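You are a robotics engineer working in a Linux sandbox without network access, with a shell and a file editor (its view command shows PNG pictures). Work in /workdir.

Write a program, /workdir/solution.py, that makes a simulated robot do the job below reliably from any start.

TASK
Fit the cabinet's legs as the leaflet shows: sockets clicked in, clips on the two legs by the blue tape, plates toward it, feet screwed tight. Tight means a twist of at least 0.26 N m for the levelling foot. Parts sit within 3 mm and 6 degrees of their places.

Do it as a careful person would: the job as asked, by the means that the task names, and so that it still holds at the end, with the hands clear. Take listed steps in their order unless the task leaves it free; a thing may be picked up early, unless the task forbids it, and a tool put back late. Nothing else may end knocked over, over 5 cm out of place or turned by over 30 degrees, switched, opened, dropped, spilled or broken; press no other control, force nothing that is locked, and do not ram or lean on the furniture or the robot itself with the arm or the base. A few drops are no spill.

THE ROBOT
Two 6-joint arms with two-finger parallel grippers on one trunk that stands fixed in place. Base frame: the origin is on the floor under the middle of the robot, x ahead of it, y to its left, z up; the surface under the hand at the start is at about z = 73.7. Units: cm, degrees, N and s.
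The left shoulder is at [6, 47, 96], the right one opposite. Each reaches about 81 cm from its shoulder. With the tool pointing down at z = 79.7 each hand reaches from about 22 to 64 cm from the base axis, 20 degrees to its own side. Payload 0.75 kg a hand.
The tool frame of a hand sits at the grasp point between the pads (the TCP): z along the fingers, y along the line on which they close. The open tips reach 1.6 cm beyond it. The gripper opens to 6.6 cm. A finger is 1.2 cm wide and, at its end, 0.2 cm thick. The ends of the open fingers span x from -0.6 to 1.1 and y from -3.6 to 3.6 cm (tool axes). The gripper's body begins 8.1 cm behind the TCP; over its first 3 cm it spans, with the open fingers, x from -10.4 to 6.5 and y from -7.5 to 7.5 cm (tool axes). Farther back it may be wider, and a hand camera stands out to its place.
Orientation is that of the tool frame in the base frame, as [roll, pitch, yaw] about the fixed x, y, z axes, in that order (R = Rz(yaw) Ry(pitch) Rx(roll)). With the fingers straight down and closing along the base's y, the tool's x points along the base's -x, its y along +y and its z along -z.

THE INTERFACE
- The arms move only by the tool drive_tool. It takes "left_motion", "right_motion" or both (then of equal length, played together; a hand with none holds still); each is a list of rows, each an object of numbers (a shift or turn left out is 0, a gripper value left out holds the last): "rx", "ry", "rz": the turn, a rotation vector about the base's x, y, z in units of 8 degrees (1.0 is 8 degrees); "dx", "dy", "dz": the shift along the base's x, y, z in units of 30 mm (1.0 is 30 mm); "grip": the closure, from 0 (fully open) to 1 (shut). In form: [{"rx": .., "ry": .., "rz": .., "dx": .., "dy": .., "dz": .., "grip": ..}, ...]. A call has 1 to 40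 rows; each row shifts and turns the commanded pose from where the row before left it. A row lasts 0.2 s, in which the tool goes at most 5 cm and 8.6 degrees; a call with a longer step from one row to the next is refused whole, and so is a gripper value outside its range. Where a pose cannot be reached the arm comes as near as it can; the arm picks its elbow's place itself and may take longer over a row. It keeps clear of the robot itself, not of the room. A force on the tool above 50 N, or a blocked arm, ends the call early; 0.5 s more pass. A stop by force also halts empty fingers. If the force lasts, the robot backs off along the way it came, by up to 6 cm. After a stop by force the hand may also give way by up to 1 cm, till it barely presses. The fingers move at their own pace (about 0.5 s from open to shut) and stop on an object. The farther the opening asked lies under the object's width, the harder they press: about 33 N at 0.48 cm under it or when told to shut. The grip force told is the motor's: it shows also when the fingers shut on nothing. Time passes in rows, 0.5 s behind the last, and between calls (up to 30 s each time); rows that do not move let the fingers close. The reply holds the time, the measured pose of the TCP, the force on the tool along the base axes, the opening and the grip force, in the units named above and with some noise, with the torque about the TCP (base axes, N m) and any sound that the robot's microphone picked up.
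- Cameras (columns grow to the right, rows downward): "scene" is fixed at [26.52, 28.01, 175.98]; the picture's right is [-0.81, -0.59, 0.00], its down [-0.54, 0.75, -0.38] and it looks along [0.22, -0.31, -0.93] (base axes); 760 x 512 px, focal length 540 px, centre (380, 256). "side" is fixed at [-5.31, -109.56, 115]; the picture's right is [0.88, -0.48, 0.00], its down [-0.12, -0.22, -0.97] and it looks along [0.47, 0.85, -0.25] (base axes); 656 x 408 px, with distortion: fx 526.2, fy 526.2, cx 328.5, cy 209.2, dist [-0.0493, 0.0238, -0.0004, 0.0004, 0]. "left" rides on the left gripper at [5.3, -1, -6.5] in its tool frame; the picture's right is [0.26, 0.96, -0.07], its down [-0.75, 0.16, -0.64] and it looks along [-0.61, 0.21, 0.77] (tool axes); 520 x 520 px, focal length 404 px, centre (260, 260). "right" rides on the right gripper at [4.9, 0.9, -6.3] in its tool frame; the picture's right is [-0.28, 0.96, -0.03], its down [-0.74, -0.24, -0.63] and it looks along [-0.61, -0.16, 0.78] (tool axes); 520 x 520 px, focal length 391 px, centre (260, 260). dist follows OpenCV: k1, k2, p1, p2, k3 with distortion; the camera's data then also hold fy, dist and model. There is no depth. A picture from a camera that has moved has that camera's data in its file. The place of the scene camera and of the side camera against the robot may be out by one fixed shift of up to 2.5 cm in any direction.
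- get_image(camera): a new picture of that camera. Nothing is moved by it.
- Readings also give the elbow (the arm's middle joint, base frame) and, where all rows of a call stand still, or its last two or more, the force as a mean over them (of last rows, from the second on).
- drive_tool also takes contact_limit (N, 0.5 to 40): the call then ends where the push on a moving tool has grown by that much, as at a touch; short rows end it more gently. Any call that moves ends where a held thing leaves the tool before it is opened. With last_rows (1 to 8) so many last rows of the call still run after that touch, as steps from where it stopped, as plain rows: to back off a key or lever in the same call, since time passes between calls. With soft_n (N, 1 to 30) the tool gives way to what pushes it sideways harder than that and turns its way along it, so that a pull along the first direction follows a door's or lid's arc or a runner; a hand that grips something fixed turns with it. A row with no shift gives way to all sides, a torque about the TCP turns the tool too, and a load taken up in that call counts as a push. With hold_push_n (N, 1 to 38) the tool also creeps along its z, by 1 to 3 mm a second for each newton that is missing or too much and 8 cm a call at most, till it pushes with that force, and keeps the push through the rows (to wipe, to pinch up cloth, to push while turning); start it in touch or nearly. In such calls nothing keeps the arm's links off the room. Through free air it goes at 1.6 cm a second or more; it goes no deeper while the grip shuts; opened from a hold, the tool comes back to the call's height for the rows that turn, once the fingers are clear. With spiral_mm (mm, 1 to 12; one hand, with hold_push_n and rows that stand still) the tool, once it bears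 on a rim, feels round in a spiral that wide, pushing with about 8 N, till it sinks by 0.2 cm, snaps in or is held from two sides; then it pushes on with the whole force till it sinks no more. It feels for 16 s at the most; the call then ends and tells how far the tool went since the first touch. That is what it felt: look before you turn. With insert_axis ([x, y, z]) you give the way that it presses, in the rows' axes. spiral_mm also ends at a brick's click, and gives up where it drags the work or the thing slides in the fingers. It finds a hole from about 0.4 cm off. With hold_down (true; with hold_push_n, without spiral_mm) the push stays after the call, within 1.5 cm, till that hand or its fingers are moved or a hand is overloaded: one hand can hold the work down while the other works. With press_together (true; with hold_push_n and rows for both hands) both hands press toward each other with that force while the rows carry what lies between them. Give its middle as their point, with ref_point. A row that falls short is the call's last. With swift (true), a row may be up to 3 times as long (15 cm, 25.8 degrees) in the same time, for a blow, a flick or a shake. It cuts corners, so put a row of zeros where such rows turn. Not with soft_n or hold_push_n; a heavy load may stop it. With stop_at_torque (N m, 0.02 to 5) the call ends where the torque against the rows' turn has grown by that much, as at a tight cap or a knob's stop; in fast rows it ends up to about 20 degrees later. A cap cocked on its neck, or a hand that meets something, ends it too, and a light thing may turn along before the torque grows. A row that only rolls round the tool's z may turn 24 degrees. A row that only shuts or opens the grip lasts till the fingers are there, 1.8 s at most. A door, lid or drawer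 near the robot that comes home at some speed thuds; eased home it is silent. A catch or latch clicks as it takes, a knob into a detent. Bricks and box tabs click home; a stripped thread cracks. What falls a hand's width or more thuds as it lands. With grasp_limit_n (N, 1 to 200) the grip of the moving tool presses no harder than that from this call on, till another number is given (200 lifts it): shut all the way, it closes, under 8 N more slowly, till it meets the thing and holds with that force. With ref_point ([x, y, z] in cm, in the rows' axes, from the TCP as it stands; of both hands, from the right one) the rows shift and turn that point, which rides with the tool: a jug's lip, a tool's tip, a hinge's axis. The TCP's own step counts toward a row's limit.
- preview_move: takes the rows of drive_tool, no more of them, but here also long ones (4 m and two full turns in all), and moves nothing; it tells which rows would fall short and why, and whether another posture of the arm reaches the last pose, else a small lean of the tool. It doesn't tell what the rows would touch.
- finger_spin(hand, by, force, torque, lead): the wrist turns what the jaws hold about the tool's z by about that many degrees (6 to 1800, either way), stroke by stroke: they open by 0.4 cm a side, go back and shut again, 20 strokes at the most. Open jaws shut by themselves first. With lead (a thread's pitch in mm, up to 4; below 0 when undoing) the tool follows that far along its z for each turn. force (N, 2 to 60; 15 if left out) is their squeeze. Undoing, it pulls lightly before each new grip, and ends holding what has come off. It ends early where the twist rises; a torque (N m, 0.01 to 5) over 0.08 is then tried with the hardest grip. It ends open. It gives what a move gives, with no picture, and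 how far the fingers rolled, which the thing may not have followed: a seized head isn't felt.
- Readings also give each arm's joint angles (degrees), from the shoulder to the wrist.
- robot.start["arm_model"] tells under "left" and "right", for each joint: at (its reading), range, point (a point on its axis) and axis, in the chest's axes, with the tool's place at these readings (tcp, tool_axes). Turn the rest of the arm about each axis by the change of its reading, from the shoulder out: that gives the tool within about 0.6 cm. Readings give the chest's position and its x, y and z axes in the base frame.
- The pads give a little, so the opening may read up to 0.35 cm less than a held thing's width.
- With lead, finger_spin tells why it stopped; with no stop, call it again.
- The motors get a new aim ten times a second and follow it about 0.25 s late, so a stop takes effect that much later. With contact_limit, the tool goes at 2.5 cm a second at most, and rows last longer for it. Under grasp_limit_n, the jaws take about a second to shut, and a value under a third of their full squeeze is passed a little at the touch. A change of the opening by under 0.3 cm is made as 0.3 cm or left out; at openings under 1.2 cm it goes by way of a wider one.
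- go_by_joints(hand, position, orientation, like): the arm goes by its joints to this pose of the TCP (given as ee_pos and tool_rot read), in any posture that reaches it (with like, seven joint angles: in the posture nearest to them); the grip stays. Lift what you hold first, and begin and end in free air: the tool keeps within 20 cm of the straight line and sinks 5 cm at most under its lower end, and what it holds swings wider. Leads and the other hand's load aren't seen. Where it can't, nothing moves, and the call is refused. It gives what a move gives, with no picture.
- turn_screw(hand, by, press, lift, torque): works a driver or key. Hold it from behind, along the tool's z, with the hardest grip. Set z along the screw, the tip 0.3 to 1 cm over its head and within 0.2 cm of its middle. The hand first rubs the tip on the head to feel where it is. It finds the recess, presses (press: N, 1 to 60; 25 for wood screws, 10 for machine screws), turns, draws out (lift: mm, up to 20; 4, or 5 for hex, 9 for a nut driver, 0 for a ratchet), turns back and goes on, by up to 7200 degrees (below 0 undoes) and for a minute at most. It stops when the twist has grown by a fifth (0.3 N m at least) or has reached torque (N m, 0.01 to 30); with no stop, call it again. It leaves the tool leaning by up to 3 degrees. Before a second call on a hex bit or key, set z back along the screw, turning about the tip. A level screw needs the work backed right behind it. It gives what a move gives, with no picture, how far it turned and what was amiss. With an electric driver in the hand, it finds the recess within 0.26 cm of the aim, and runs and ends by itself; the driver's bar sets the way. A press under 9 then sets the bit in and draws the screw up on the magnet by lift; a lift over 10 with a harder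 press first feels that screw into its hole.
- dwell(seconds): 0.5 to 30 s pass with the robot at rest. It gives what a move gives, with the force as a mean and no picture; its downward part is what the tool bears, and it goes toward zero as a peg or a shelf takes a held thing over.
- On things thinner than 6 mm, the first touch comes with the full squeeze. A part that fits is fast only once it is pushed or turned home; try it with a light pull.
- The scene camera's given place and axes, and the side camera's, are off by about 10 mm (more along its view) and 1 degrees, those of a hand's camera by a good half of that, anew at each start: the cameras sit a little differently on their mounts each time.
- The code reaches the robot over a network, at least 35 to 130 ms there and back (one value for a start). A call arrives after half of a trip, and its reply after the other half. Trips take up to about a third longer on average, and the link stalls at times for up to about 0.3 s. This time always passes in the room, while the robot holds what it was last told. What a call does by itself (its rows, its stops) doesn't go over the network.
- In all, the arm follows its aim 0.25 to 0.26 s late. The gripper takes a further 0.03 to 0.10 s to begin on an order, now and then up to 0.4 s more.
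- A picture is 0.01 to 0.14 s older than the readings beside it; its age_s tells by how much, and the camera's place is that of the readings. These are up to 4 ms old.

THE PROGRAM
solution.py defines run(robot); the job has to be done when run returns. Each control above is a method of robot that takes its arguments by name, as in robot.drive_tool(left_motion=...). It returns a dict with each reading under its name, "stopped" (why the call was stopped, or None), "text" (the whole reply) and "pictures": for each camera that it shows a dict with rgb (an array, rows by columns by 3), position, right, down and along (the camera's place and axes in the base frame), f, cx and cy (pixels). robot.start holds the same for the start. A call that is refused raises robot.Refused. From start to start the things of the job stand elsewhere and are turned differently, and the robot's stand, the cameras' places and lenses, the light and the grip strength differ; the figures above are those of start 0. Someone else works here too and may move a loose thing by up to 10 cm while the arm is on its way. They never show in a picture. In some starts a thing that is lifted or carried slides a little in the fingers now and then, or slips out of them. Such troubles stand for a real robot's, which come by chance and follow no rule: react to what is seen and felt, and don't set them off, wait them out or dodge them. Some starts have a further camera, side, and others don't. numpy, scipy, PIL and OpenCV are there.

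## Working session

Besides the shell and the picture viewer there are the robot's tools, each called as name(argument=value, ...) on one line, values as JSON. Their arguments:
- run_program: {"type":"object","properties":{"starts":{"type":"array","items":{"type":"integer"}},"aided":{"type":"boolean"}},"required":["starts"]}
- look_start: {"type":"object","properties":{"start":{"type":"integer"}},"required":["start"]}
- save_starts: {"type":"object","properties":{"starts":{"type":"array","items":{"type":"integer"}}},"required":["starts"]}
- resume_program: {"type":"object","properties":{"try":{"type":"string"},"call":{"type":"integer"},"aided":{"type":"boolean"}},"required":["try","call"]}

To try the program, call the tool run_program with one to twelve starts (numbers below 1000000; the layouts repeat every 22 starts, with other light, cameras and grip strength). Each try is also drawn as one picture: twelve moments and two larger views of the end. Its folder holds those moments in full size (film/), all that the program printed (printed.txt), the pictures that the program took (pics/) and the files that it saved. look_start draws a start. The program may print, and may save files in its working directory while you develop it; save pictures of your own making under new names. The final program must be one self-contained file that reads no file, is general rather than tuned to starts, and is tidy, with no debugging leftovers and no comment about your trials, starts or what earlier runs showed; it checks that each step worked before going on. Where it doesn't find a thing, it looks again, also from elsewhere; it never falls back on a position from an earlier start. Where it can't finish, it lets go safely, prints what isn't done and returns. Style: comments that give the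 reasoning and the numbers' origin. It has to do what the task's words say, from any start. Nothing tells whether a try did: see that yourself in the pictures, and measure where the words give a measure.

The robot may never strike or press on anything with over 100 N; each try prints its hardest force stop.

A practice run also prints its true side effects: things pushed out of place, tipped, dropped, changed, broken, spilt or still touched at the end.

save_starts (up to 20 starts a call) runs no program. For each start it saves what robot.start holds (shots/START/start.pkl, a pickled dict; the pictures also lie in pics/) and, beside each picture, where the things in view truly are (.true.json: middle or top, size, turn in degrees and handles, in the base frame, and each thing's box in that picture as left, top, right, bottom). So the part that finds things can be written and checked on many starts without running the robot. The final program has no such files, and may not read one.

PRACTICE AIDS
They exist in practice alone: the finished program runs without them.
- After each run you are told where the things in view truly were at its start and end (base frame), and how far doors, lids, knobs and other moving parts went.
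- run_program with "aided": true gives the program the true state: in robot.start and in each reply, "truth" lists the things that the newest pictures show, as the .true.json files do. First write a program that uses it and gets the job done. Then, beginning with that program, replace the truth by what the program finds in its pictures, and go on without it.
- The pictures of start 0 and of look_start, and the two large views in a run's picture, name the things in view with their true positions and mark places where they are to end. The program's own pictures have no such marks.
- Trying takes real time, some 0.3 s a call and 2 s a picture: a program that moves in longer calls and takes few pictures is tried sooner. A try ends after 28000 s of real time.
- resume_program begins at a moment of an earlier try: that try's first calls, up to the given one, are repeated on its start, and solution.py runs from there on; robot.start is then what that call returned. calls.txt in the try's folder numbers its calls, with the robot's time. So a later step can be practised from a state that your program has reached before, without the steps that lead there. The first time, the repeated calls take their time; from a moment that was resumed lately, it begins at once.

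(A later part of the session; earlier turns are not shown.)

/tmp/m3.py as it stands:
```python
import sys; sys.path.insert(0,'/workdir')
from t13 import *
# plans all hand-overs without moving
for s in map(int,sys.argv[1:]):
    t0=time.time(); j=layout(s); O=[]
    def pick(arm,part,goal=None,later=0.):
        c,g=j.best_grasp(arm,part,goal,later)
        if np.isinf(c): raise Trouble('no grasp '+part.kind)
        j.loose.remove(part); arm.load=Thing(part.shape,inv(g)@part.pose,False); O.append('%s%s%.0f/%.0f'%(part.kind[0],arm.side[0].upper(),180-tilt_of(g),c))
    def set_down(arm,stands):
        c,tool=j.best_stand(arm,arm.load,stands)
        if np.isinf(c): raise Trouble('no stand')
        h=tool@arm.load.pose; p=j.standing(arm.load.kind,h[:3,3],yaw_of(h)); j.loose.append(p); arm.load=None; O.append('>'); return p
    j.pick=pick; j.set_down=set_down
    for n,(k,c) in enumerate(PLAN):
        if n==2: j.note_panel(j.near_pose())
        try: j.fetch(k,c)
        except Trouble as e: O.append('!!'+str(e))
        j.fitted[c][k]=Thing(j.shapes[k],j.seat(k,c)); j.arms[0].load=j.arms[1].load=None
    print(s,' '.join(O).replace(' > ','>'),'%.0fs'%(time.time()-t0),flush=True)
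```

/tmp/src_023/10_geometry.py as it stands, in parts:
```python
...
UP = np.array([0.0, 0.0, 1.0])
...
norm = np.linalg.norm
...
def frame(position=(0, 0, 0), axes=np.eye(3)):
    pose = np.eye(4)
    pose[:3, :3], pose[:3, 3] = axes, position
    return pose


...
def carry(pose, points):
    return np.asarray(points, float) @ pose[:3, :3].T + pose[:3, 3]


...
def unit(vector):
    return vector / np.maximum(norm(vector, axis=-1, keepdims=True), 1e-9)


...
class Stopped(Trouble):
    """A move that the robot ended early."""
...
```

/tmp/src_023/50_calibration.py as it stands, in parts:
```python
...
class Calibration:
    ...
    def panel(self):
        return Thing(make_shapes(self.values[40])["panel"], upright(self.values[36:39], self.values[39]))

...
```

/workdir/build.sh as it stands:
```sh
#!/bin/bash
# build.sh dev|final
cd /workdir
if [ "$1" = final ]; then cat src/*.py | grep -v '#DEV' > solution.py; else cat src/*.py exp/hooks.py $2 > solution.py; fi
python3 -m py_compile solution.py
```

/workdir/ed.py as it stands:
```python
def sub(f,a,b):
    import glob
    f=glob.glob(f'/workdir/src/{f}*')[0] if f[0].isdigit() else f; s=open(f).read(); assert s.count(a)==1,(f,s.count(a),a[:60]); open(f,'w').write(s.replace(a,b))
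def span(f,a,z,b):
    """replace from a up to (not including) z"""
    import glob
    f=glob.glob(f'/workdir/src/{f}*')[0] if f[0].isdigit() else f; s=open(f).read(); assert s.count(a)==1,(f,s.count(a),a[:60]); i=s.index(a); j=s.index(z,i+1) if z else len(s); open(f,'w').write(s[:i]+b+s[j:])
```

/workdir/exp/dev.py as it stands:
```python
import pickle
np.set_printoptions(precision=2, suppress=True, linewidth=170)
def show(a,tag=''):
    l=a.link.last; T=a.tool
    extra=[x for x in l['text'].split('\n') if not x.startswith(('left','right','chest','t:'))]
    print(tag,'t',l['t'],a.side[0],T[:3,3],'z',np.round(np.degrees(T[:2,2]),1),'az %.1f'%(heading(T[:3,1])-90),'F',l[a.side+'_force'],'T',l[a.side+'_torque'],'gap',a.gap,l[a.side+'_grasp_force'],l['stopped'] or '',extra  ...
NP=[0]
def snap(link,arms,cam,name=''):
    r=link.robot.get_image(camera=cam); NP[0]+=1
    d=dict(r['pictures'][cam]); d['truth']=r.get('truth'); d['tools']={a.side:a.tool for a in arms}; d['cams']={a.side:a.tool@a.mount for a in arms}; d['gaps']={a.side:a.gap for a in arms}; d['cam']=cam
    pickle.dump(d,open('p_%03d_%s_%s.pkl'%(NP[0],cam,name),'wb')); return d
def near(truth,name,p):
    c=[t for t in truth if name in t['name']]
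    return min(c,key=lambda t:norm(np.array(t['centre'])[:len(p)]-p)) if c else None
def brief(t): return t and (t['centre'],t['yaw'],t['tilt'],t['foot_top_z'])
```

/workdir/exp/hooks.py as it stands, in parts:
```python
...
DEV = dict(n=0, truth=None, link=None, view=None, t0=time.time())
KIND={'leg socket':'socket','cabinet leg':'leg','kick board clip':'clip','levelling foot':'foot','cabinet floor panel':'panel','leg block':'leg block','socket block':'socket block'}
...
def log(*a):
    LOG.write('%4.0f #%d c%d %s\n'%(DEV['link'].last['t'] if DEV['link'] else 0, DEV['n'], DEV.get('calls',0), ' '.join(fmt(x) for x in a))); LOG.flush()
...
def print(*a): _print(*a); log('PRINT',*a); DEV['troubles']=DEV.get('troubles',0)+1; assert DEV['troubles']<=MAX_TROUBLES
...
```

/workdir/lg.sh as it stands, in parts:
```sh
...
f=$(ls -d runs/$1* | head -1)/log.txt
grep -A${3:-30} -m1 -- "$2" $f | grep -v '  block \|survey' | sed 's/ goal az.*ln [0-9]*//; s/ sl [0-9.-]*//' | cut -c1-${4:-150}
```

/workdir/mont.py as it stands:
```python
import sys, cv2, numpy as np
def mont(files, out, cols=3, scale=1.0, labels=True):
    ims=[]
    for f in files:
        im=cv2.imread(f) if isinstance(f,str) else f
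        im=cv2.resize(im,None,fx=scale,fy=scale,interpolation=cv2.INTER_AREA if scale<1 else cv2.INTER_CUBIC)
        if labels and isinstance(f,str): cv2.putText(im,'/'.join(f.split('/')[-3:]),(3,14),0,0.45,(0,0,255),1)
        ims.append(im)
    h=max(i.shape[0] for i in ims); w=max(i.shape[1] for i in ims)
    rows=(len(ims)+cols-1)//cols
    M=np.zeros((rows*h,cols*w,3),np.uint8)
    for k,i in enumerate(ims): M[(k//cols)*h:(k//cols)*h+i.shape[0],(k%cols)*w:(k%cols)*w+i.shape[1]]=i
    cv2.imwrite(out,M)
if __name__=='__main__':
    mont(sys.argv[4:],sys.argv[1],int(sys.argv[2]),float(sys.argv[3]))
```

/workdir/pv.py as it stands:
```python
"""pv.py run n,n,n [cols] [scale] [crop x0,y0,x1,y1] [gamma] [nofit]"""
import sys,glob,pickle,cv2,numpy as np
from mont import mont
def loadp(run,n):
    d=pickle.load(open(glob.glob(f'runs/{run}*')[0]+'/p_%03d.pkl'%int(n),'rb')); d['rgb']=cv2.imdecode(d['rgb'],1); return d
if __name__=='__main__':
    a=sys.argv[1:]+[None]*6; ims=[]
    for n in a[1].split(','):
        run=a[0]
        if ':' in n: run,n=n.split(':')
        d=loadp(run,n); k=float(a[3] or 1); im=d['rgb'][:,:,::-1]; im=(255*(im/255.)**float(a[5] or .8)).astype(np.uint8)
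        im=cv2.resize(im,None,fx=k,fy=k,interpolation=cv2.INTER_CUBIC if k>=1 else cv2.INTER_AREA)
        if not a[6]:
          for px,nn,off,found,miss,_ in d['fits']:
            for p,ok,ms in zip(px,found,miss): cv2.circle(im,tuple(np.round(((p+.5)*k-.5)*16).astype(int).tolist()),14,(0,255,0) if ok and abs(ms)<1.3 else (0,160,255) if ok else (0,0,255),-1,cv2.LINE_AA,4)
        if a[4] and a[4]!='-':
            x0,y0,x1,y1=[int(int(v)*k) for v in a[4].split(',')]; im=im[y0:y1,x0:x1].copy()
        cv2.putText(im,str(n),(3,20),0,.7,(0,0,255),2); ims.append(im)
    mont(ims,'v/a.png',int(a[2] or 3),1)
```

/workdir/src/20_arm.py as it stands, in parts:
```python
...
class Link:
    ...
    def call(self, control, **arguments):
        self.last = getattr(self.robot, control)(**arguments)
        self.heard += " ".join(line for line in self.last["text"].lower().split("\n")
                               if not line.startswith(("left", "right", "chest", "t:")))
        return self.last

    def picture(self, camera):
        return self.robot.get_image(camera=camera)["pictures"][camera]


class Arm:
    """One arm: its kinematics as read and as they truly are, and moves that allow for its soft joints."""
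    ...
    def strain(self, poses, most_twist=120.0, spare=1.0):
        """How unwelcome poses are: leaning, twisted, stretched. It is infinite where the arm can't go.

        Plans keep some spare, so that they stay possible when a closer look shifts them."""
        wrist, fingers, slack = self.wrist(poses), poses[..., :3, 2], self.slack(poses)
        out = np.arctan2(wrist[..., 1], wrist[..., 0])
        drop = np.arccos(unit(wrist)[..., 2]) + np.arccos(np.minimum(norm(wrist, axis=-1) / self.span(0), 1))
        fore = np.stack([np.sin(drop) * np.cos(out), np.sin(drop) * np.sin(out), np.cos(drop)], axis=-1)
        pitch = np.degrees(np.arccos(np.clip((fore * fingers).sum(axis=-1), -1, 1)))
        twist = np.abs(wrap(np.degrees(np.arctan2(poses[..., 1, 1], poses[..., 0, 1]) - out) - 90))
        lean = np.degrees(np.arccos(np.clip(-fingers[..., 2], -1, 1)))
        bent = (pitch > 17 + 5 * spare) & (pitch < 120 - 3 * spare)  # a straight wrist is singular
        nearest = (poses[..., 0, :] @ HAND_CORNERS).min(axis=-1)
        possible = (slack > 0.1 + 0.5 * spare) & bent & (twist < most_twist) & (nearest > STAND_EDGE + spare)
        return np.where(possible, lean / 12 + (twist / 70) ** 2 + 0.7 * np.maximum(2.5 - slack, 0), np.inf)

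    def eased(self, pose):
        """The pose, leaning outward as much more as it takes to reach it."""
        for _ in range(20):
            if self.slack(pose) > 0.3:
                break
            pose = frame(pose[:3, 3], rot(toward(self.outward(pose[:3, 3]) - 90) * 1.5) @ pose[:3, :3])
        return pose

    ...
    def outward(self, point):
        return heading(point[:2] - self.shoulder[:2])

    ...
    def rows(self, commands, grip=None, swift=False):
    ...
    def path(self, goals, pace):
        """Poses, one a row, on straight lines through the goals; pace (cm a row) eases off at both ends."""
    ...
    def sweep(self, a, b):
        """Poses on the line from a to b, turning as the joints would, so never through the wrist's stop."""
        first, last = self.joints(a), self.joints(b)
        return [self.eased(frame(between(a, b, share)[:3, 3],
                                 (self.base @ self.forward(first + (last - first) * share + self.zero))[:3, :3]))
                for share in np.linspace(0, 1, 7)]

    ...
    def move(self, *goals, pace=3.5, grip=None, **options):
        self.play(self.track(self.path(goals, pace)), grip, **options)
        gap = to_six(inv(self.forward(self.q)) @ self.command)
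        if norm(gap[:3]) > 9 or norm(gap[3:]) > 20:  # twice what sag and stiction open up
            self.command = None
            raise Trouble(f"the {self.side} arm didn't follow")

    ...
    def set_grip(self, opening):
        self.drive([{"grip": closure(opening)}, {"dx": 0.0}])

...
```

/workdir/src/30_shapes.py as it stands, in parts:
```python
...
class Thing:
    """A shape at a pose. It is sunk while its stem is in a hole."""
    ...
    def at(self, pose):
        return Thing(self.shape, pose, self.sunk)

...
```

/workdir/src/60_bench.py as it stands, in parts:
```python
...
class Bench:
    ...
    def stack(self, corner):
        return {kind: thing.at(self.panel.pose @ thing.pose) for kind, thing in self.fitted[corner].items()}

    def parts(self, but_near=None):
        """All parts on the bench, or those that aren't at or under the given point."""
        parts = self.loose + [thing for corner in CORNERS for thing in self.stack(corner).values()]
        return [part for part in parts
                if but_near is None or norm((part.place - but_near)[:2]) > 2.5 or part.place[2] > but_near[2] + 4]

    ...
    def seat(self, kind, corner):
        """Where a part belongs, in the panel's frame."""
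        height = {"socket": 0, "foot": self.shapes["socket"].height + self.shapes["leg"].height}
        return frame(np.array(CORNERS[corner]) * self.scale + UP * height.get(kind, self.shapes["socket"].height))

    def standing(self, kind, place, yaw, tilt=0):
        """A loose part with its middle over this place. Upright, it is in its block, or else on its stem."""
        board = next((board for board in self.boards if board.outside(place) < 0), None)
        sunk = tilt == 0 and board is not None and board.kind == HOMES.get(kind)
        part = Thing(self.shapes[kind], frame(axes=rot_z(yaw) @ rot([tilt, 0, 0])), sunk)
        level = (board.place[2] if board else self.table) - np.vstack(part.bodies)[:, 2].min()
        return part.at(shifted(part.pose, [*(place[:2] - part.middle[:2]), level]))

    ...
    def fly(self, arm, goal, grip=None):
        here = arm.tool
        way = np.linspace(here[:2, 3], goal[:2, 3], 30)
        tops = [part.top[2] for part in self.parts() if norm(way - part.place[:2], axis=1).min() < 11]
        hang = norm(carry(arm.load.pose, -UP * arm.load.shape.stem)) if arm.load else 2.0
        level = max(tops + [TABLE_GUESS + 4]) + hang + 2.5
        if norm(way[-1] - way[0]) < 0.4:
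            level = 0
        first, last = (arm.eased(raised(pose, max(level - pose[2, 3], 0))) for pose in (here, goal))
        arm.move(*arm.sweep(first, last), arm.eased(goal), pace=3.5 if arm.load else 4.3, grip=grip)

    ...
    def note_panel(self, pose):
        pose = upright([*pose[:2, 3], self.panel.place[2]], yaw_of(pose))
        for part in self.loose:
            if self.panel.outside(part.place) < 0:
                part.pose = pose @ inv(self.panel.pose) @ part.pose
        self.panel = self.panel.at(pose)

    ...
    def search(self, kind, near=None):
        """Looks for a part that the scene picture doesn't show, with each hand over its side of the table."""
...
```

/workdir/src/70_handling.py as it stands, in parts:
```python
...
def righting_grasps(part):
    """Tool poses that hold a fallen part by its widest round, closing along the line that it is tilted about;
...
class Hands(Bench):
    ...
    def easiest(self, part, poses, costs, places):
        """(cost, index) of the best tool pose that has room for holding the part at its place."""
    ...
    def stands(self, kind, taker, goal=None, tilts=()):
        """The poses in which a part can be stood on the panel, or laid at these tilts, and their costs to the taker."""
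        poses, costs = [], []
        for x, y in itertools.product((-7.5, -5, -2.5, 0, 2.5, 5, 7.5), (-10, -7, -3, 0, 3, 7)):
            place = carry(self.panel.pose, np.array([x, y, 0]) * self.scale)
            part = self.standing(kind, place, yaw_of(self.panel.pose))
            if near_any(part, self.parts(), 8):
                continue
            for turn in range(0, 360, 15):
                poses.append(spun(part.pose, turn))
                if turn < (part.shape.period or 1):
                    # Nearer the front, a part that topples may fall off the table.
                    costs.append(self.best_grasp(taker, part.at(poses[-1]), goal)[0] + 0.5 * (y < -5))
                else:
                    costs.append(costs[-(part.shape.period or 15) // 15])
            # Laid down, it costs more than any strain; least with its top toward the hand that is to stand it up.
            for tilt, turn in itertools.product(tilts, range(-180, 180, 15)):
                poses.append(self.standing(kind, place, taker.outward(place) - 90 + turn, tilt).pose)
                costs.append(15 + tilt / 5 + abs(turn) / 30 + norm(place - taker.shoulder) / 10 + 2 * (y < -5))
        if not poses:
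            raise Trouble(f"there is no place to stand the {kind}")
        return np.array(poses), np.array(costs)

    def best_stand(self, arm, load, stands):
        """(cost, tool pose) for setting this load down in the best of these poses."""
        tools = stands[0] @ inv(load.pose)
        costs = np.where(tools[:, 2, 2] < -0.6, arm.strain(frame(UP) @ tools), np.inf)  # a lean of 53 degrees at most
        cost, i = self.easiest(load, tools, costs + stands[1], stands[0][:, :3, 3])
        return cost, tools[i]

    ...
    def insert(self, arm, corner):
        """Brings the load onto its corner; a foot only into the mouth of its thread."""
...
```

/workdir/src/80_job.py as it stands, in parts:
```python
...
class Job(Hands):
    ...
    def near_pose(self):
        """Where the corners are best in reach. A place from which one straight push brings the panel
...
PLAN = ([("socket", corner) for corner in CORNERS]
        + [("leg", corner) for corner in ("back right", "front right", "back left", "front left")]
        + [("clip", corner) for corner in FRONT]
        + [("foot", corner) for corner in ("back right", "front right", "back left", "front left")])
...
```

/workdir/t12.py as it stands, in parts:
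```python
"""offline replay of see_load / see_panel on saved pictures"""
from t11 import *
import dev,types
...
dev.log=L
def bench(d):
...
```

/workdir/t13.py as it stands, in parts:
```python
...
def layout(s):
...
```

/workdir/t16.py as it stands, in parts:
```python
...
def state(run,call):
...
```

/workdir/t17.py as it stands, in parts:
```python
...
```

```bash
cd /workdir && python3 - <<'EOF'
from ed import *
span('20','''        drop = np.arccos(unit(wrist)''','''        twist = np.abs(wrap''','''        slant, fold = np.arccos(unit(wrist)[..., 2]), np.arccos(np.minimum(norm(wrist, axis=-1) / self.span(0), 1))
        fore, under = (np.stack([np.sin(drop) * np.cos(out), np.sin(drop) * np.sin(out), np.cos(drop)], axis=-1)
                       for drop in (slant + fold, slant + fold + np.pi / 2))
        pitch = np.degrees(np.arccos(np.clip((fore * fingers).sum(axis=-1), -1, 1)))
''')
sub('20','''        nearest = (poses''','''        bent &= ((under * fingers).sum(axis=-1) > -0.1) & (np.degrees(slant - fold) + self.crook < self.limits[1, 1])
        nearest = (poses''')
EOF
cat > /tmp/c.py <<'EOF'
import sys; sys.path.insert(0,'/workdir')
from t16 import *
from t13 import layout
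for kind,tilt,lay in (('leg',90,3),('leg',90,12),('leg',90,20),('foot',90,3),('foot',90,20),('foot',52,20)):
    j=layout(lay); j.note_panel(j.near_pose())
    for k,c in PLAN[:{'socket':2,'leg':7,'foot':12}[kind]]:
        j.fitted[c][k]=Thing(j.shapes[k],j.seat(k,c)); j.loose.remove([p for p in j.loose if p.kind==k][0])
    for arm in j.arms[1:]:
      st=j.stands(kind,arm)
      for xy in ((7.5,-3),(5,0),(0,0),(0,-7)):
        place=carry(j.panel.pose,[*xy,0]); O=[]
        for turn in range(-180,180,30):
            part=j.standing(kind,place,arm.outward(place)-90+turn,tilt); poses,loads=righting_grasps(part); costs=arm.strain(frame(UP*2.5)@poses)
            for i in np.flatnonzero(np.isfinite(costs)): costs[i]+=j.best_stand(arm,part.at(loads[i]),st)[0]
            O.append('%4.0f'%j.easiest(part,poses,costs,[part.place]*len(poses))[0])
        print(kind,lay,'%9s'%(xy,),*O)
EOF
python3 /tmp/c.py
```

```text
leg 3 (7.5, -3)  inf  inf  inf  inf   15  inf  inf  inf   14  inf  inf  inf
leg 3    (5, 0)  inf  inf  inf  inf  inf  inf  inf  inf  inf  inf  inf  inf
leg 3    (0, 0)  inf  inf  inf  inf  inf   12   12   12  inf  inf  inf  inf
leg 3   (0, -7)  inf  inf  inf  inf   13  inf  inf   13   16  inf  inf  inf
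leg 12 (7.5, -3)  inf  inf  inf   12  inf  inf  inf  inf  inf   14  inf  inf
leg 12    (5, 0)  inf  inf  inf   10  inf  inf  inf  inf   13  inf  inf  inf
leg 12    (0, 0)  inf  inf  inf  inf   10    9  inf    9   10  inf  inf  inf
leg 12   (0, -7)  inf  inf  inf   10   10    9  inf   11   13   10  inf  inf
leg 20 (7.5, -3)  inf  inf    9  inf  inf  inf  inf  inf   13   13   10  inf
leg 20    (5, 0)  inf  inf  inf    9  inf  inf  inf  inf  inf  inf  inf  inf
leg 20    (0, 0)  inf  inf  inf  inf   10    9  inf    9   10  inf  inf  inf
leg 20   (0, -7)  inf  inf  inf    9   10  inf  inf    9   11    9  inf  inf
foot 3 (7.5, -3)  inf  inf  inf  inf  inf  inf  inf  inf  inf  inf  inf  inf
foot 3    (5, 0)  inf  inf  inf  inf  inf  inf  inf  inf  inf  inf  inf  inf
foot 3    (0, 0)  inf  inf  inf  inf  inf   13   14   13  inf  inf  inf  inf
foot 3   (0, -7)  inf  inf  inf  inf   14  inf  inf   17   16  inf  inf  inf
foot 20 (7.5, -3)  inf  inf  inf  inf  inf  inf  inf  inf  inf   14   10  inf
foot 20    (5, 0)  inf  inf  inf    9  inf  inf  inf  inf  inf  inf  inf  inf
foot 20    (0, 0)  inf  inf  inf  inf   10    9  inf    9   10  inf  inf  inf
foot 20   (0, -7)  inf  inf  inf   10   10  inf  inf   12   12   10  inf  inf
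foot 20 (7.5, -3)    5    5  inf  inf  inf  inf  inf  inf  inf   10    5    5
foot 20    (5, 0)    5    5    5    5    6    6    5    6    6    7    6    5
foot 20    (0, 0)    6    6    7    7    5    5    5    5    5    7    7    6
foot 20   (0, -7)    5    5    6    6    6    6    5    6    6    6    6    5
```

```bash
cd /workdir && python3 - <<'EOF'
from ed import *
sub('70','''            # Laid down, it costs more than any strain; least with its top toward the hand that is to stand it up.
''','''            # Laid down, it costs more than any strain; least where the next go is easiest,
            # which is in the panel's middle, with its top pointing just past the shoulder.
''')
sub('70','''15 + tilt / 5 + abs(turn) / 30 + norm(place - taker.shoulder) / 10 + 2 * (y < -5))''','''15 + tilt / 3 + abs(abs(turn) - 30) / 10 + norm([x, y]) / 2)''')
sub('60','''        arm.move(*arm.sweep(first, last), arm.eased(goal), pace=3.5 if arm.load else 4.3, grip=grip)''','''        # A load goes slowly, so that it wouldn't fly off the table if it slipped out.
        arm.move(*arm.sweep(first, last), arm.eased(goal), pace=2.0 if arm.load else 4.3, grip=grip)''')
EOF
cat > exp/drop2.py <<'EOF'

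MAX_TROUBLES=22
_fly=Job.fly; _drive=Arm.drive; DEV['carries']={}
def _fly2(self,arm,goal,grip=None):
    if arm.load and norm((goal-arm.tool)[:2,3])>18:
        k=arm.load.kind; n=DEV['carries'][k]=DEV['carries'].get(k,0)+1
        if n in {'socket':(2,5),'leg':(2,4),'clip':(2,),'foot':(1,3)}[k]:
            rng=np.random.default_rng(int(abs(goal[0,3])*1000)); DEV['drop']=rng.uniform(.55,.8)
    _fly(self,arm,goal,grip)
def _drive2(self,rows,**o):
    s=DEV.pop('drop',None)
    if s is None: return _drive(self,rows,**o)
    k=int(len(rows)*s); rows=[dict(r) for r in rows[:k+3]]; rows[k]['grip']=0.0
    _drive(self,rows[:-20] ,**o) if len(rows)>40 else None
    _drive(self,rows[-20:] if len(rows)>40 else rows,**o); self.set_grip(0); self.command=None; self.link.call('dwell',seconds=2); self.link.picture('scene')
    job=DEV['job']; log('DROP',self.load.kind,self,[(t['centre'],t['tilt']) for t in DEV['truth'] if KIND.get(t['name'])==self.load.kind and not any(p.kind==self.load.kind and norm((p.place-t['centre'])[:2])<2.5 for p in job.parts())])
    raise Stopped('test drop')
Job.fly=_fly2; Arm.drive=_drive2
Job.screw=lambda self,arm,corner:None
_sits=Job.sits
Job.sits=lambda self,arm,kind,corner: kind=='foot' or _sits(self,arm,kind,corner)
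EOF
./build.sh dev exp/drop2.py; python3 /tmp/m3.py 0 4 17 20 2>&1 | cut -c1-220
```

```text
0 sL0/0 sL28/8>sR8/2 sL4/1 sL16/3>sR0/0 lR8/2 lR8/2 lR0/2>lL4/2 lR0/2>lL4/2 cL0/0 cL0/2>cR0/1 fR0/0 fR0/0 fR0/1>fL0/0 fR0/1>fL0/0 3s
4 sL0/0 sL24/5>sR0/0 sL0/0 sL20/4>sR0/0 lR8/2 lR8/2 lR16/5>lL8/2 lR0/2>lL8/2 cL0/1 cL0/2>cR0/1 fR0/0 fR0/0 fR8/2>fL0/1 fR0/0>fL0/0 3s
17 sL4/1 sL28/6>sR0/0 sL12/3 sL36/7>sR0/0 lR8/2 lR8/3 lR0/3>lL8/2 lR0/3>lL8/2 cL0/1 cL0/3>cR0/1 fR0/0 fR0/0 fR0/0>fL0/0 fR0/0>fL0/0 4s
20 sL0/0 sL28/10>sR24/5 sL12/3 sL16/3>sR0/0 lR8/2 lR8/2 lR16/7>lL12/3 lR0/2>lL4/1 cL0/0 cL0/2>cR0/2 fR0/0 fR0/0 fR12/5>fL12/3 fR0/1>fL0/0 4s
```

run_program(starts=[129,127,131], aided=true)

```text
start 129: the program ran to its end; ended at 1595 s after 949 calls; force stops 0; side effects: none; picture: runs/025_start129/film.png
truly, at the start (base frame, cm): cabinet floor panel middle [53.3, 12.1, 74.9], turned -97.0 degrees; cabinet leg middle [40.3, -24.9, 79.0], turned -74.0 degrees; kick board clip middle [36.2, 47.9, 74.9], turned -76.0 degrees; cabinet leg middle [48.4, -22.9, 79.0], turned 104.0 degrees; kick board clip middle [37.1, 37.1, 74.9], turned -82.0 degrees; cabinet leg middle [56.5, -20.9, 79.0], turned 11.0 degrees; cabinet leg middle [64.5, -18.9, 79.0], turned 101.0 degrees; leg socket middle [45.2, 52.2, 76.5], turned 112.0 degrees; levelling foot middle [42.2, -32.9, 76.1], turned -167.0 degrees; leg socket middle [48.7, 43.8, 76.5], turned 110.0 degrees; levelling foot middle [50.3, -30.9, 76.1], turned 94.0 degrees; leg socket middle [53.6, 55.6, 76.5], turned 112.0 degrees; levelling foot middle [58.4, -28.9, 76.1], turned -125.0 degrees; leg socket middle [57.0, 47.3, 76.5], turned 112.0 degrees; levelling foot middle [66.5, -26.9, 76.1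], turned 159.0 degrees
truly, at the end (base frame, cm): cabinet floor panel middle [51.7, 9.2, 74.9], turned -91.0 degrees; cabinet leg middle [60.4, -4.7, 81.4], turned -91.0 degrees; kick board clip middle [36.2, 47.9, 74.9], turned -76.0 degrees; cabinet leg middle [61.0, 22.7, 81.4], turned -1.0 degrees; kick board clip middle [41.9, -4.0, 79.4], turned -91.0 degrees; cabinet leg middle [42.3, -4.1, 81.3], turned -1.0 degrees; cabinet leg middle [41.3, 9.6, 77.4], turned 127.0 degrees; leg socket middle [61.1, 22.6, 76.6], turned 89.0 degrees; levelling foot middle [42.3, -4.1, 87.2], turned -132.0 degrees; leg socket middle [42.3, -4.1, 76.5], turned 89.0 degrees; levelling foot middle [60.3, -4.8, 87.3], turned 122.0 degrees; leg socket middle [60.4, -4.6, 76.6], turned 89.0 degrees; levelling foot middle [43.5, 16.6, 78.2], turned -16.0 degrees; leg socket middle [43.0, 23.1, 76.5], turned 89.0 degrees; levelling foot middle [61.0, 22.7, 87.2], turned -148.0 degrees; socket block middle [51.0, 49.7, 74.9], turned -67.0 degrees
front right socket: test drop
back right socket: test drop
front right leg: test drop
front left leg: test drop
front left leg: the fingers don't get round the leg
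front left leg: the fingers don't get round the leg
front left leg: the fingers don't get round the leg
front left leg: the fingers don't get round the leg
front left leg: the fingers don't get round the leg
front right clip: the fingers don't get round the clip
front right foot: test drop
back left foot: test drop
back left foot: the foot isn't where it was
Not done: front left leg, front left clip, front left foot

start 127: the program ran to its end; ended at 1529 s after 807 calls; force stops 0; side effects: lg clip0 was dropped, not set down; picture: runs/025_start127/film.png
truly, at the start (base frame, cm): cabinet floor panel middle [50.7, -1.7, 74.8], turned -85.0 degrees; cabinet leg middle [34.2, -33.5, 78.7], turned 4.0 degrees; kick board clip middle [42.6, 39.0, 74.8], turned -38.0 degrees; cabinet leg middle [42.0, -32.6, 78.7], turned 96.0 degrees; kick board clip middle [37.4, 29.8, 74.8], turned -139.0 degrees; cabinet leg middle [49.9, -31.7, 78.7], turned 96.0 degrees; cabinet leg middle [57.8, -30.8, 78.7], turned 96.0 degrees; leg socket middle [63.2, 34.9, 76.4], turned -86.0 degrees; levelling foot middle [35.0, -41.3, 75.9], turned -127.0 degrees; leg socket middle [63.8, 26.3, 76.4], turned -86.0 degrees; levelling foot middle [42.9, -40.4, 75.9], turned -125.0 degrees; leg socket middle [71.8, 35.5, 76.4], turned -86.0 degrees; levelling foot middle [50.8, -39.5, 75.9], turned -157.0 degrees; leg socket middle [72.4, 26.9, 76.4], turned -86.0 degrees; levelling foot middle [58.7, -38.6, 75.9], turned -21.0 degrees; leg block middle [46.4, -36.1, 75.0], turned -84.0 degrees
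truly, at the end (base frame, cm): cabinet floor panel middle [41.0, -1.8, 74.8], turned -85.0 degrees; cabinet leg middle [33.5, -15.5, 81.0], turned 5.0 degrees; kick board clip middle [38.2, 10.2, 76.5], turned -99.0 degrees; cabinet leg middle [42.0, -32.6, 78.7], turned 96.0 degrees; kick board clip middle [30.8, 10.4, 79.1], turned -85.0 degrees; cabinet leg middle [49.9, -31.7, 78.7], turned 96.0 degrees; cabinet leg middle [31.2, 10.4, 81.0], turned 95.0 degrees; leg socket middle [31.3, 10.3, 76.4], turned -85.0 degrees; levelling foot middle [40.2, -7.3, 77.3], turned 180.0 degrees; leg socket middle [37.9, 5.4, 78.1], turned -58.0 degrees; levelling foot middle [42.9, -40.4, 75.9], turned -125.0 degrees; leg socket middle [72.0, 35.4, 76.4], turned -85.0 degrees; levelling foot middle [50.8, -39.5, 75.9], turned -157.0 degrees; leg socket middle [33.5, -15.5, 76.4], turned -85.0 degrees; levelling foot middle [33.4, -15.5, 86.4], turned 16.0 degrees; leg block middle [46.4, -36.1, 75.0], turned -84.0 degrees
front right socket: test drop
back left socket: test drop
back left socket: the fallen socket can't be stood up
back left socket: the fallen socket can't be stood up
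back left socket: the fallen socket can't be stood up
back left socket: the fallen socket can't be stood up
back left socket: the fallen socket can't be stood up
back right socket: the fallen socket can't be stood up
back right socket: the fallen socket can't be stood up
back right socket: the fallen socket can't be stood up
back right socket: the fallen socket can't be stood up
back right socket: the fallen socket can't be stood up
back right socket: the fallen socket can't be stood up
front left leg: test drop
front right clip: test drop
front right clip: no clip is within reach
front right clip: no clip is within reach
front right clip: no clip is within reach
front right clip: no clip is within reach
front right clip: no clip is within reach
front right foot: test drop
front left foot: test drop
front left foot: the foot isn't where it was

start 131: the program ran to its end; ended at 1492 s after 870 calls; force stops 0; side effects: none; picture: runs/025_start131/film.png
truly, at the start (base frame, cm): cabinet floor panel middle [48.4, -5.0, 74.3], turned -89.0 degrees; cabinet leg middle [35.6, -30.2, 78.3], turned 83.0 degrees; kick board clip middle [42.3, 36.4, 74.3], turned -114.0 degrees; cabinet leg middle [43.5, -31.2, 78.3], turned 83.0 degrees; kick board clip middle [50.2, 26.6, 74.3], turned -102.0 degrees; cabinet leg middle [51.5, -32.1, 78.3], turned -102.0 degrees; cabinet leg middle [59.4, -33.1, 78.3], turned 83.0 degrees; leg socket middle [63.7, 31.2, 75.9], turned -101.0 degrees; levelling foot middle [34.6, -38.1, 75.5], turned 127.0 degrees; leg socket middle [62.1, 22.7, 75.9], turned -101.0 degrees; levelling foot middle [42.6, -39.0, 75.5], turned -100.0 degrees; leg socket middle [72.3, 29.6, 75.9], turned -101.0 degrees; levelling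 foot middle [50.5, -40.0, 75.5], turned -17.0 degrees; leg socket middle [70.7, 21.1, 75.9], turned -101.0 degrees; levelling foot middle [58.5, -41.0, 75.5], turned 91.0 degrees; leg block middle [47.0, -35.7, 74.5], turned -97.0 degrees
truly, at the end (base frame, cm): cabinet floor panel middle [48.5, -0.7, 74.3], turned -90.0 degrees; cabinet leg middle [57.1, -13.9, 80.6], turned 90.0 degrees; kick board clip middle [39.3, -13.7, 78.7], turned -93.0 degrees; cabinet leg middle [39.7, -13.8, 80.6], turned 90.0 degrees; kick board clip middle [39.4, 12.3, 78.7], turned -88.0 degrees; cabinet leg middle [39.8, 12.3, 80.6], turned -90.0 degrees; cabinet leg middle [57.2, 12.3, 80.5], turned 90.0 degrees; leg socket middle [39.9, 12.3, 75.9], turned -90.0 degrees; levelling foot middle [39.8, 12.4, 86.1], turned 169.0 degrees; leg socket middle [57.2, -13.9, 75.9], turned -90.0 degrees; levelling foot middle [36.1, -24.5, 76.1], turned 58.0 degrees; leg socket middle [57.3, 12.3, 75.9], turned -90.0 degrees; levelling foot middle [57.1, -13.9, 86.1], turned 101.0 degrees; leg socket middle [39.8, -13.8, 76.0], turned -90.0 degrees; levelling foot middle [39.7, -13.8, 86.1], turned 139.0 degrees; leg block middle [46.9, -35.8, 74.5], turned -97.0 degrees
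front right socket: test drop
back left leg: test drop
front left leg: test drop
front right clip: test drop
back right foot: test drop
front right foot: test drop
back left foot: the foot isn't where it was
back left foot: the foot isn't where it was
back left foot: the foot isn't where it was
back left foot: the foot isn't where it was
back left foot: the foot isn't where it was
back left foot: the foot isn't where it was
Not done: back left foot
```

```bash
cd /workdir
for s in 129 127 131; do echo == $s; grep -E "DROP|righting|search .* [a-z]+\[" runs/025_start$s/log.txt | sed 's/ az .* gap [0-9.]*//' | cut -c1-150 | head -17; done
```

```text
== 129
 146 #27 c89 DROP socket l[41.89 16.60 85.10] [([43.5, 22.1, 77.7], 0)]
 162 #29 c99   search [41.62 16.74 86.87] socket[43.23 22.22 76.84] y-1 t0.4 (err[-0.27 0.11 -0.11] y-89 T0)
 178 #30 c101   search [41.62 16.74 86.87] socket[43.17 22.17 77.00] y-1 t0.1 (err[-0.33 0.07 0.05] y-89 T0)
 424 #45 c262 DROP socket l[42.77 21.32 84.68] [([46.2, 26.8, 75.9], 27)]
 439 #47 c272   search [42.65 21.40 86.62] socket[45.46 26.84 75.33] y91 t27.4 (err[-0.39 0.05 0.10] y0 T27)
 459 #48 c274   search [42.65 21.40 86.62] socket[45.43 26.87 75.25] y91 t27.0 (err[-0.43 0.08 0.03] y0 T27)
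 459 #48 c274   righting socket[45.43 26.87 75.24] y92 t27.0 (err[-0.43 0.08 0.01] y1 T27) 4.72 left
 581 #58 c359 DROP leg r[28.48 -6.98 94.75] [([42.4, -5.9, 77.4], 90)]
 596 #60 c369   search [28.55 -6.87 96.66] leg[42.96 -8.28 77.24] y-168 t90.2 (err[-0.04 0.42 -0.17] y0 T90)
 605 #61 c371   search [28.55 -6.87 96.66] leg[43.04 -8.44 77.10] y-167 t90.3 (err[0.01 0.27 -0.32] y1 T90)
 605 #61 c371   righting leg[43.04 -8.44 77.43] y-167 t90.3 (err[0.01 0.27 0.02] y1 T90) 8.52 left
 747 #71 c465 DROP leg r[43.13 6.17 94.85] [([46.9, 9.6, 77.4], 90)]
 763 #73 c475   search [43.22 6.32 97.21] leg[47.49 14.05 76.10] y-4 t90.1 (err[0.37 1.58 -1.31] y1 T90)
 772 #74 c477   search [43.22 6.32 97.21] leg[46.55 6.77 77.00] y175 t91.7 (err[-0.09 0.03 -0.48] y-0 T90)
 772 #74 c477   righting leg[46.55 6.77 77.61] y175 t91.7 (err[-0.09 0.03 0.12] y-0 T90) 54.65 left
 804 #75 c499   righting leg[36.83 2.26 77.39] y-173 t90.0 (err[-10.40 -4.49 -0.01] y12 T90) 9.90 left
 842 #79 c522   righting leg[34.79 1.07 77.39] y23 t89.7 (err[0.32 -0.37 0.01] y0 T90) 52.34 right
== 127
 152 #27 c97 DROP socket l[50.16 4.39 84.53] [([56.6, 8.0, 77.4], 27)]
 168 #29 c107   search [50.04 4.37 86.83] socket[56.09 8.10 76.61] y45 t27.5 (err[-0.27 -0.13 -0.15] y1 T27)
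 182 #30 c109   search [50.04 4.37 86.83] socket[56.05 8.09 76.75] y45 t27.1 (err[-0.32 -0.14 -0.01] y1 T27)
 182 #30 c109   righting socket[56.05 8.09 76.78] y45 t27.1 (err[-0.32 -0.14 0.01] y1 T27) 7.06 left
 325 #40 c206 DROP socket l[46.22 6.93 88.29] [([60.9, 11.6, 75.8], 180)]
 341 #42 c216   search [46.38 6.78 90.70] socket[59.85 11.51 77.47] y96 t179.7 (err[-1.05 -0.08 0.95] y8 T180)
 354 #43 c218   search [46.38 6.78 90.70] socket[60.57 11.48 76.36] y-99 t179.7 (err[-0.32 -0.12 -0.16] y-7 T180)
 354 #43 c218   righting socket[60.57 11.48 76.44] y82 t179.7 (err[-0.32 -0.12 -0.08] y-6 T180) 65.28 left
 384 #44 c238   righting socket[38.38 5.01 78.15] y-83 t104.9 (err[6.49 -5.37 1.46] y2 T2) 37.21 right
 392 #45 c241   righting socket[36.80 5.31 78.22] y68 t105.4 (err[-0.45 -0.35 -0.07] y-54 T105) 60.36 left
 400 #46 c244   righting socket[38.26 5.24 78.14] y-82 t104.9 (err[-0.33 -0.26 -0.14] y-24 T105) 37.16 right
 409 #47 c247   righting socket[36.79 5.32 78.22] y68 t105.5 (err[-0.46 -0.33 -0.07] y-54 T105) 60.37 left
 418 #48 c250   righting socket[38.27 5.25 78.12] y-82 t104.7 (err[-0.32 -0.25 -0.16] y-24 T105) 37.11 right
 427 #49 c253   righting socket[36.76 5.32 78.20] y66 t105.5 (err[-0.50 -0.36 -0.09] y-56 T105) 60.35 left
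 449 #51 c266   righting socket[38.27 5.26 78.15] y-82 t105.0 (err[-0.32 -0.24 -0.13] y-24 T105) 37.18 right
 457 #52 c268   righting socket[36.73 5.31 78.26] y67 t106.0 (err[-0.54 -0.35 -0.04] y-55 T105) 60.39 left
 466 #53 c271   righting socket[38.29 5.23 78.14] y-82 t105.0 (err[-0.30 -0.27 -0.14] y-24 T105) 37.17 right
== 131
 173 #28 c108 DROP socket l[48.56 1.21 84.85] [([53.0, 5.9, 77.1], 0)]
 483 #53 c331 DROP leg r[42.59 -3.49 90.94] [([48.6, -2.4, 76.7], 90)]
 499 #55 c341   search [42.67 -3.40 93.27] leg[47.11 -4.06 76.03] y134 t89.8 (err[0.51 0.25 -0.66] y1 T90)
 513 #56 c343   search [42.67 -3.40 93.27] leg[47.00 -4.12 76.19] y134 t88.1 (err[0.41 0.18 -0.42] y1 T90)
 513 #56 c343   righting leg[47.00 -4.12 76.63] y133 t88.1 (err[0.41 0.18 0.02] y0 T90) 56.64 right
 541 #57 c362   righting leg[38.75 -0.42 76.66] y36 t90.2 (err[-8.21 -0.24 -0.05] y-7 T90) 10.46 right
 645 #64 c429 DROP leg r[41.39 -7.60 93.31] [([43.5, -13.2, 79.7], 0)]
 789 #75 c526 DROP clip l[39.07 4.14 88.21] [([39.0, 8.6, 76.1], 0)]
 907 #83 c606 DROP foot r[52.04 -23.83 91.53] [([51.2, -30.5, 77.2], 59)]
 921 #85 c616   search [51.97 -23.88 93.67] foot[52.57 -33.18 77.43] y-158 t89.4 (err[1.41 -2.77 0.22] y-0 T59)
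 944 #88 c622   search [42.00 -25.00 96.00] foot[52.33 -30.36 76.26] y29 t89.5 (err[1.08 0.23 -0.94] y-0 T59)
 955 #89 c624   search [42.00 -25.00 96.00] foot[52.18 -31.74 77.53] y-130 t52.5 (err[1.03 -1.29 0.27] y0 T59)
 955 #89 c624   righting foot[52.18 -31.74 77.33] y-130 t52.5 (err[1.03 -1.29 0.07] y-0 T59) 5.51 right
 959 #90 c626   righting foot[51.47 -30.39 77.31] y11 t56.4 (err[0.25 0.19 0.06] y0 T59) 6.02 right
1039 #96 c678 DROP foot r[34.74 -15.24 91.69] [([36.1, -24.5, 76.1], 146)]
1086 #101 c711   righting foot[36.49 -24.45 75.12] y-15 t51.9 (err[0.41 0.13 -1.04] y0 T146) 8.10 right
1130 #106 c729   righting foot[36.41 -24.58 74.90] y-93 t179.8 (err[0.31 -0.08 -1.10] y-0 T146) 77.58 right
```

```bash
cd /workdir && grep -v "stops so far" runs/025_start129/log.txt | awk '$1>=772 && $1<=905' | grep -v "block \|survey\|panel sup" | sed 's/ goal az.*ln [0-9]*//' | cut -c1-170; grep -v "stops so far" runs/025_start127/log.txt | awk '$1>=384 && $1<=400' | cut -c1-170; python3 pv.py 025_start129 75,76,77,78,79,80,025_start127:45,025_start127:46 4 .6 - .8 1
```

```text
 772 #74 c477   sight sup 0.87/118 0.78 91
 772 #74 c477   search [43.22 6.32 97.21] leg[46.55 6.77 77.00] y175 t91.7 (err[-0.09 0.03 -0.48] y-0 T90)
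 772 #74 c477   righting leg[46.55 6.77 77.61] y175 t91.7 (err[-0.09 0.03 0.12] y-0 T90) 54.65 left
 775 #75 c479   sight sup 0.87/129 0.77 92
 775 #75 c479   look 12.50 [-0.15 0.03 -0.42] leg[46.40 6.80 77.19] y175 t92.1 (err[-0.26 0.06 -0.32] y0 T90)
 783 #75 c486   round l[46.65 10.32 78.03] az -95 ln 16 sl 0.9 Fz 4 Tz 0.06 gap 5.26 off[-0.04 0.02 0.07]
 799 #75 c496   down l[36.43 5.73 78.05] az -83 ln 18 sl 2.5 Fz 3 Tz -0.01 gap 3.08 off[0.08 0.05 -0.24]
 804 #75 c499   righting leg[36.83 2.26 77.39] y-173 t90.0 (err[-10.40 -4.49 -0.01] y12 T90) 9.90 left
 807 #76 c501   sight sup 0.89/144 0.80 89
 807 #76 c501   look 12.50 [-0.42 -0.03 0.01] leg[36.41 2.22 77.40] y-173 t90.0 (err[-0.23 -0.02 0.00] y1 T90)
 812 #76 c504   round l[35.89 6.62 78.14] az -83 ln 40 sl 19.5 Fz 4 Tz 0.03 gap 5.26 off[-0.01 0.04 0.01]
 821 #77 c509   load sup 0.98/112 [0.05 0.01 -0.02 0.13 -0.13 0.40] leg[34.33 3.89 86.50] y121 t0.5 (err[-0.17 0.01 0.17] y25 T0)
 831 #77 c515   down l[29.08 0.56 85.05] az -150 ln 49 sl 4.4 Fz 4 Tz -0.06 gap 3.08 off[0.42 -0.06 3.05]
 839 #78 c520   sight
 842 #79 c522   sight sup 0.92/59 0.81 89 sup 0.69/62 0.56 90 sup 0.69/83 0.58 90 sup 0.70/86 0.55 91
 842 #79 c522   look 30.00 [5.11 0.19 -0.87] leg[34.79 1.07 76.72] y23 t89.7 (err[0.32 -0.37 -0.67] y0 T90)
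 842 #79 c522   righting leg[34.79 1.07 77.39] y23 t89.7 (err[0.32 -0.37 0.01] y0 T90) 52.34 right
 857 #80 c525   sight sup 0.88/134 0.76 90
 857 #80 c525   look 12.50 [-0.56 0.62 -0.34] leg[34.23 1.69 77.05] y24 t90.2 (err[-0.22 0.26 -0.36] y1 T90)
 863 #80 c528   round r[35.78 -1.72 77.92] az 113 ln 4 sl 4.1 Fz 3 Tz 0.06 gap 5.19 off[0.07 -0.01 -0.06]
 876 #80 c535   down r[29.29 3.09 77.98] az 35 ln 4 sl 2.5 Fz 2 Tz 0.05 gap 3.08 off[0.02 -0.18 -0.36]
 880 #80 c538   righting leg[32.32 5.23 77.39] y-55 t89.7 (err[-5.62 4.77 0.01] y12 T90) 8.89 left
 890 #81 c541   sight sup 0.76/136 0.60 90
 890 #81 c541   look 12.50 [-0.00 0.05 -0.46] leg[32.32 5.29 76.93] y-54 t90.6 (err[-0.00 0.10 -0.50] y0 T90)
 903 #81 c554   round l[29.24 2.54 83.90] az -144 ln 44 sl 5.4 Fz 2 Tz -0.14 gap 5.19 off[0.51 -0.13 6.33]
 903 #81 c554 PRINT front left leg: the fingers don't get round the leg
 903 #81 c554 == front left leg 2
 384 #44 c238   righting socket[38.38 5.01 78.15] y-83 t104.9 (err[6.49 -5.37 1.46] y2 T2) 37.21 right
 392 #45 c241   sight sup 0.66/119 0.45 105
 392 #45 c241   look 12.50 [-1.57 0.30 0.07] socket[36.80 5.31 78.22] y68 t105.4 (err[-0.45 -0.35 -0.07] y-54 T105)
 392 #45 c241   righting socket[36.80 5.31 78.22] y68 t105.4 (err[-0.45 -0.35 -0.07] y-54 T105) 60.36 left
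 400 #46 c244   sight sup 0.74/148 0.66 104
 400 #46 c244   look 12.50 [1.46 -0.06 -0.08] socket[38.26 5.24 78.14] y-82 t104.9 (err[-0.33 -0.26 -0.14] y-24 T105)
 400 #46 c244   righting socket[38.26 5.24 78.14] y-82 t104.9 (err[-0.33 -0.26 -0.14] y-24 T105) 37.16 right
```

View /workdir/v/a.png

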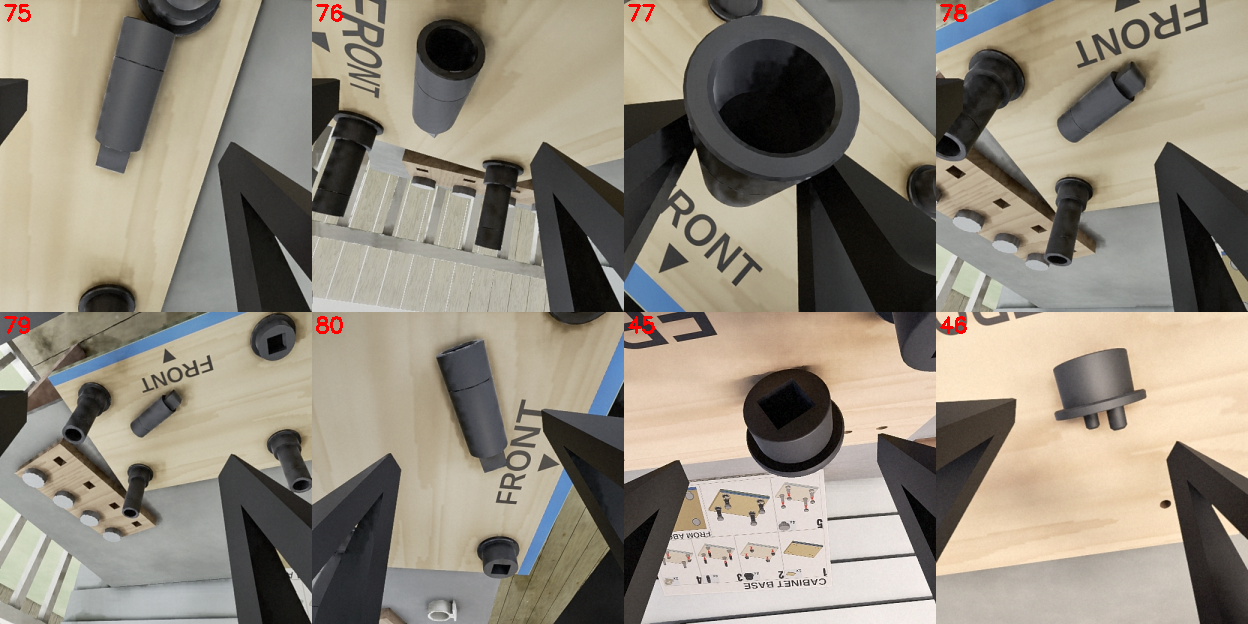

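```bash
cd /workdir && f() { grep -v "stops so far" runs/$1/log.txt | grep -B$3 -A$4 -m1 -- "$2" | grep -v '  block \|panel sup' | sed 's/ goal az.*ln [0-9]*//; s/survey.*block[^)]*)//' | cut -c1-230; echo; }; f 025_start129 "PRINT front right clip" 3 0; f 025_start129 "PRINT back left foot: the foot" 9 8;  f 025_start127 "PRINT front left foot: the foot" 9 0
```

```text
1043 #90 c658   sight sup 0.90/209 0.76 0
1043 #90 c658   look 12.50 [-0.03 0.01 -0.09] clip[37.17 37.22 73.87] y-82 t0.8 (err[-0.34 0.06 -0.09] y-0 T0)
1056 #90 c670   round l[36.00 37.41 83.06] az 0 ln 1 sl 26.7 Fz -0 Tz 0.08 gap 6.16 off[-1.18 0.19 7.08]
1056 #90 c670 PRINT front right clip: the fingers don't get round the clip

1316 #112 c829   round l[42.27 5.50 77.79] az 28 ln 44 sl 5.4 Fz 4 Tz 0.08 gap 6.59 off[-0.05 0.04 -0.08]
1330 #112 c836   down l[35.96 9.74 79.52] az -110 ln 47 sl 2.4 Fz 6 Tz 0.00 gap 4.60 off[0.01 -0.13 0.26]
1334 #112 c839   righting foot[36.09 10.11 78.13] y160 t90.0 (err[-7.54 4.02 0.63] y0 T180) 12.25 left
1341 #113 c841   sight
1343 #114 c843   sight sup 0.63/140 0.47 90 sup 0.77/139 0.53 49
1343 #114 c843   look 30.00 [-2.75 2.50 -0.31] foot[33.34 12.61 77.82] y-12 t49.8 (err[0.26 1.49 -0.45] y-0 T90)
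1343 #114 c843   righting foot[33.34 12.61 77.65] y-13 t49.8 (err[0.26 1.49 -0.61] y0 T90) 5.50 left
1365 #115 c845   sight
1368 #116 c847   sight
1368 #116 c847 PRINT back left foot: the foot isn't where it was
1368 #116 c847 == back left foot 2
1396 #117 c858  clip[36.18 48.01 73.96] y-77 t0.0 (err[-0.43 0.02 -0.00] y-1 T0) foot[66.58 -26.75 76.12] y104 t0.0 (err[0.08 0.15 -0.08] y0 T0)
1402 #118 c860   sight sup 0.89/201 0.77 0
1402 #118 c860   look 12.50 [-0.23 -0.10 0.21] foot[66.35 -26.85 76.33] y126 t0.4 (err[-0.15 0.05 0.13] y-0 T0)
1405 #118 c863   round r[65.88 -27.03 78.39] az 20 ln 20 sl 2.7 Fz 3 Tz 0.03 gap 6.59 off[-0.05 -0.03 -0.09]
1418 #119 c868   load sup 0.92/140 [0.04 -0.08 -0.01 -0.30 0.29 -0.41] foot[34.78 8.91 80.85] y164 t0.5 (err[-0.22 -0.09 -0.15] y0 T0)

1500 #157 c799  clip[38.24 10.01 75.57] y-98 t0.0 (err[-0.36 -0.13 -0.05] y1 T0) socket[71.54 35.42 75.40] y95 t0.0 (err[-0.46 0.02 -0.28] y0 T0) leg[49.80 -31.82 76.07] y97 t0.0 (err[-0.10 -0.12 0.10] y1 T0) leg[41.91 -32.73 76.0
1505 #158 c801   sight sup 0.96/137 0.67 0 sup 0.64/138 0.42 48 sup 0.68/50 0.55 179
1505 #158 c801   search [40.40 -4.95 89.80] foot[39.90 -7.52 75.78] y5 t0.3 (err[-0.30 -0.22 -1.61] y-0 T180)
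1520 #159 c803   sight sup 0.98/83 0.78 179
1520 #159 c803   search [40.40 -4.95 89.80] foot[39.97 -7.47 77.14] y-146 t180.0 (err[-0.23 -0.17 -0.06] y-0 T180)
1520 #159 c803   righting foot[39.97 -7.47 77.10] y22 t180.0 (err[-0.23 -0.17 -0.11] y-0 T180) 63.94 right
1526 #160 c805   sight
1529 #161 c807   sight
1529 #161 c807 PRINT front left foot: the foot isn't where it was
```

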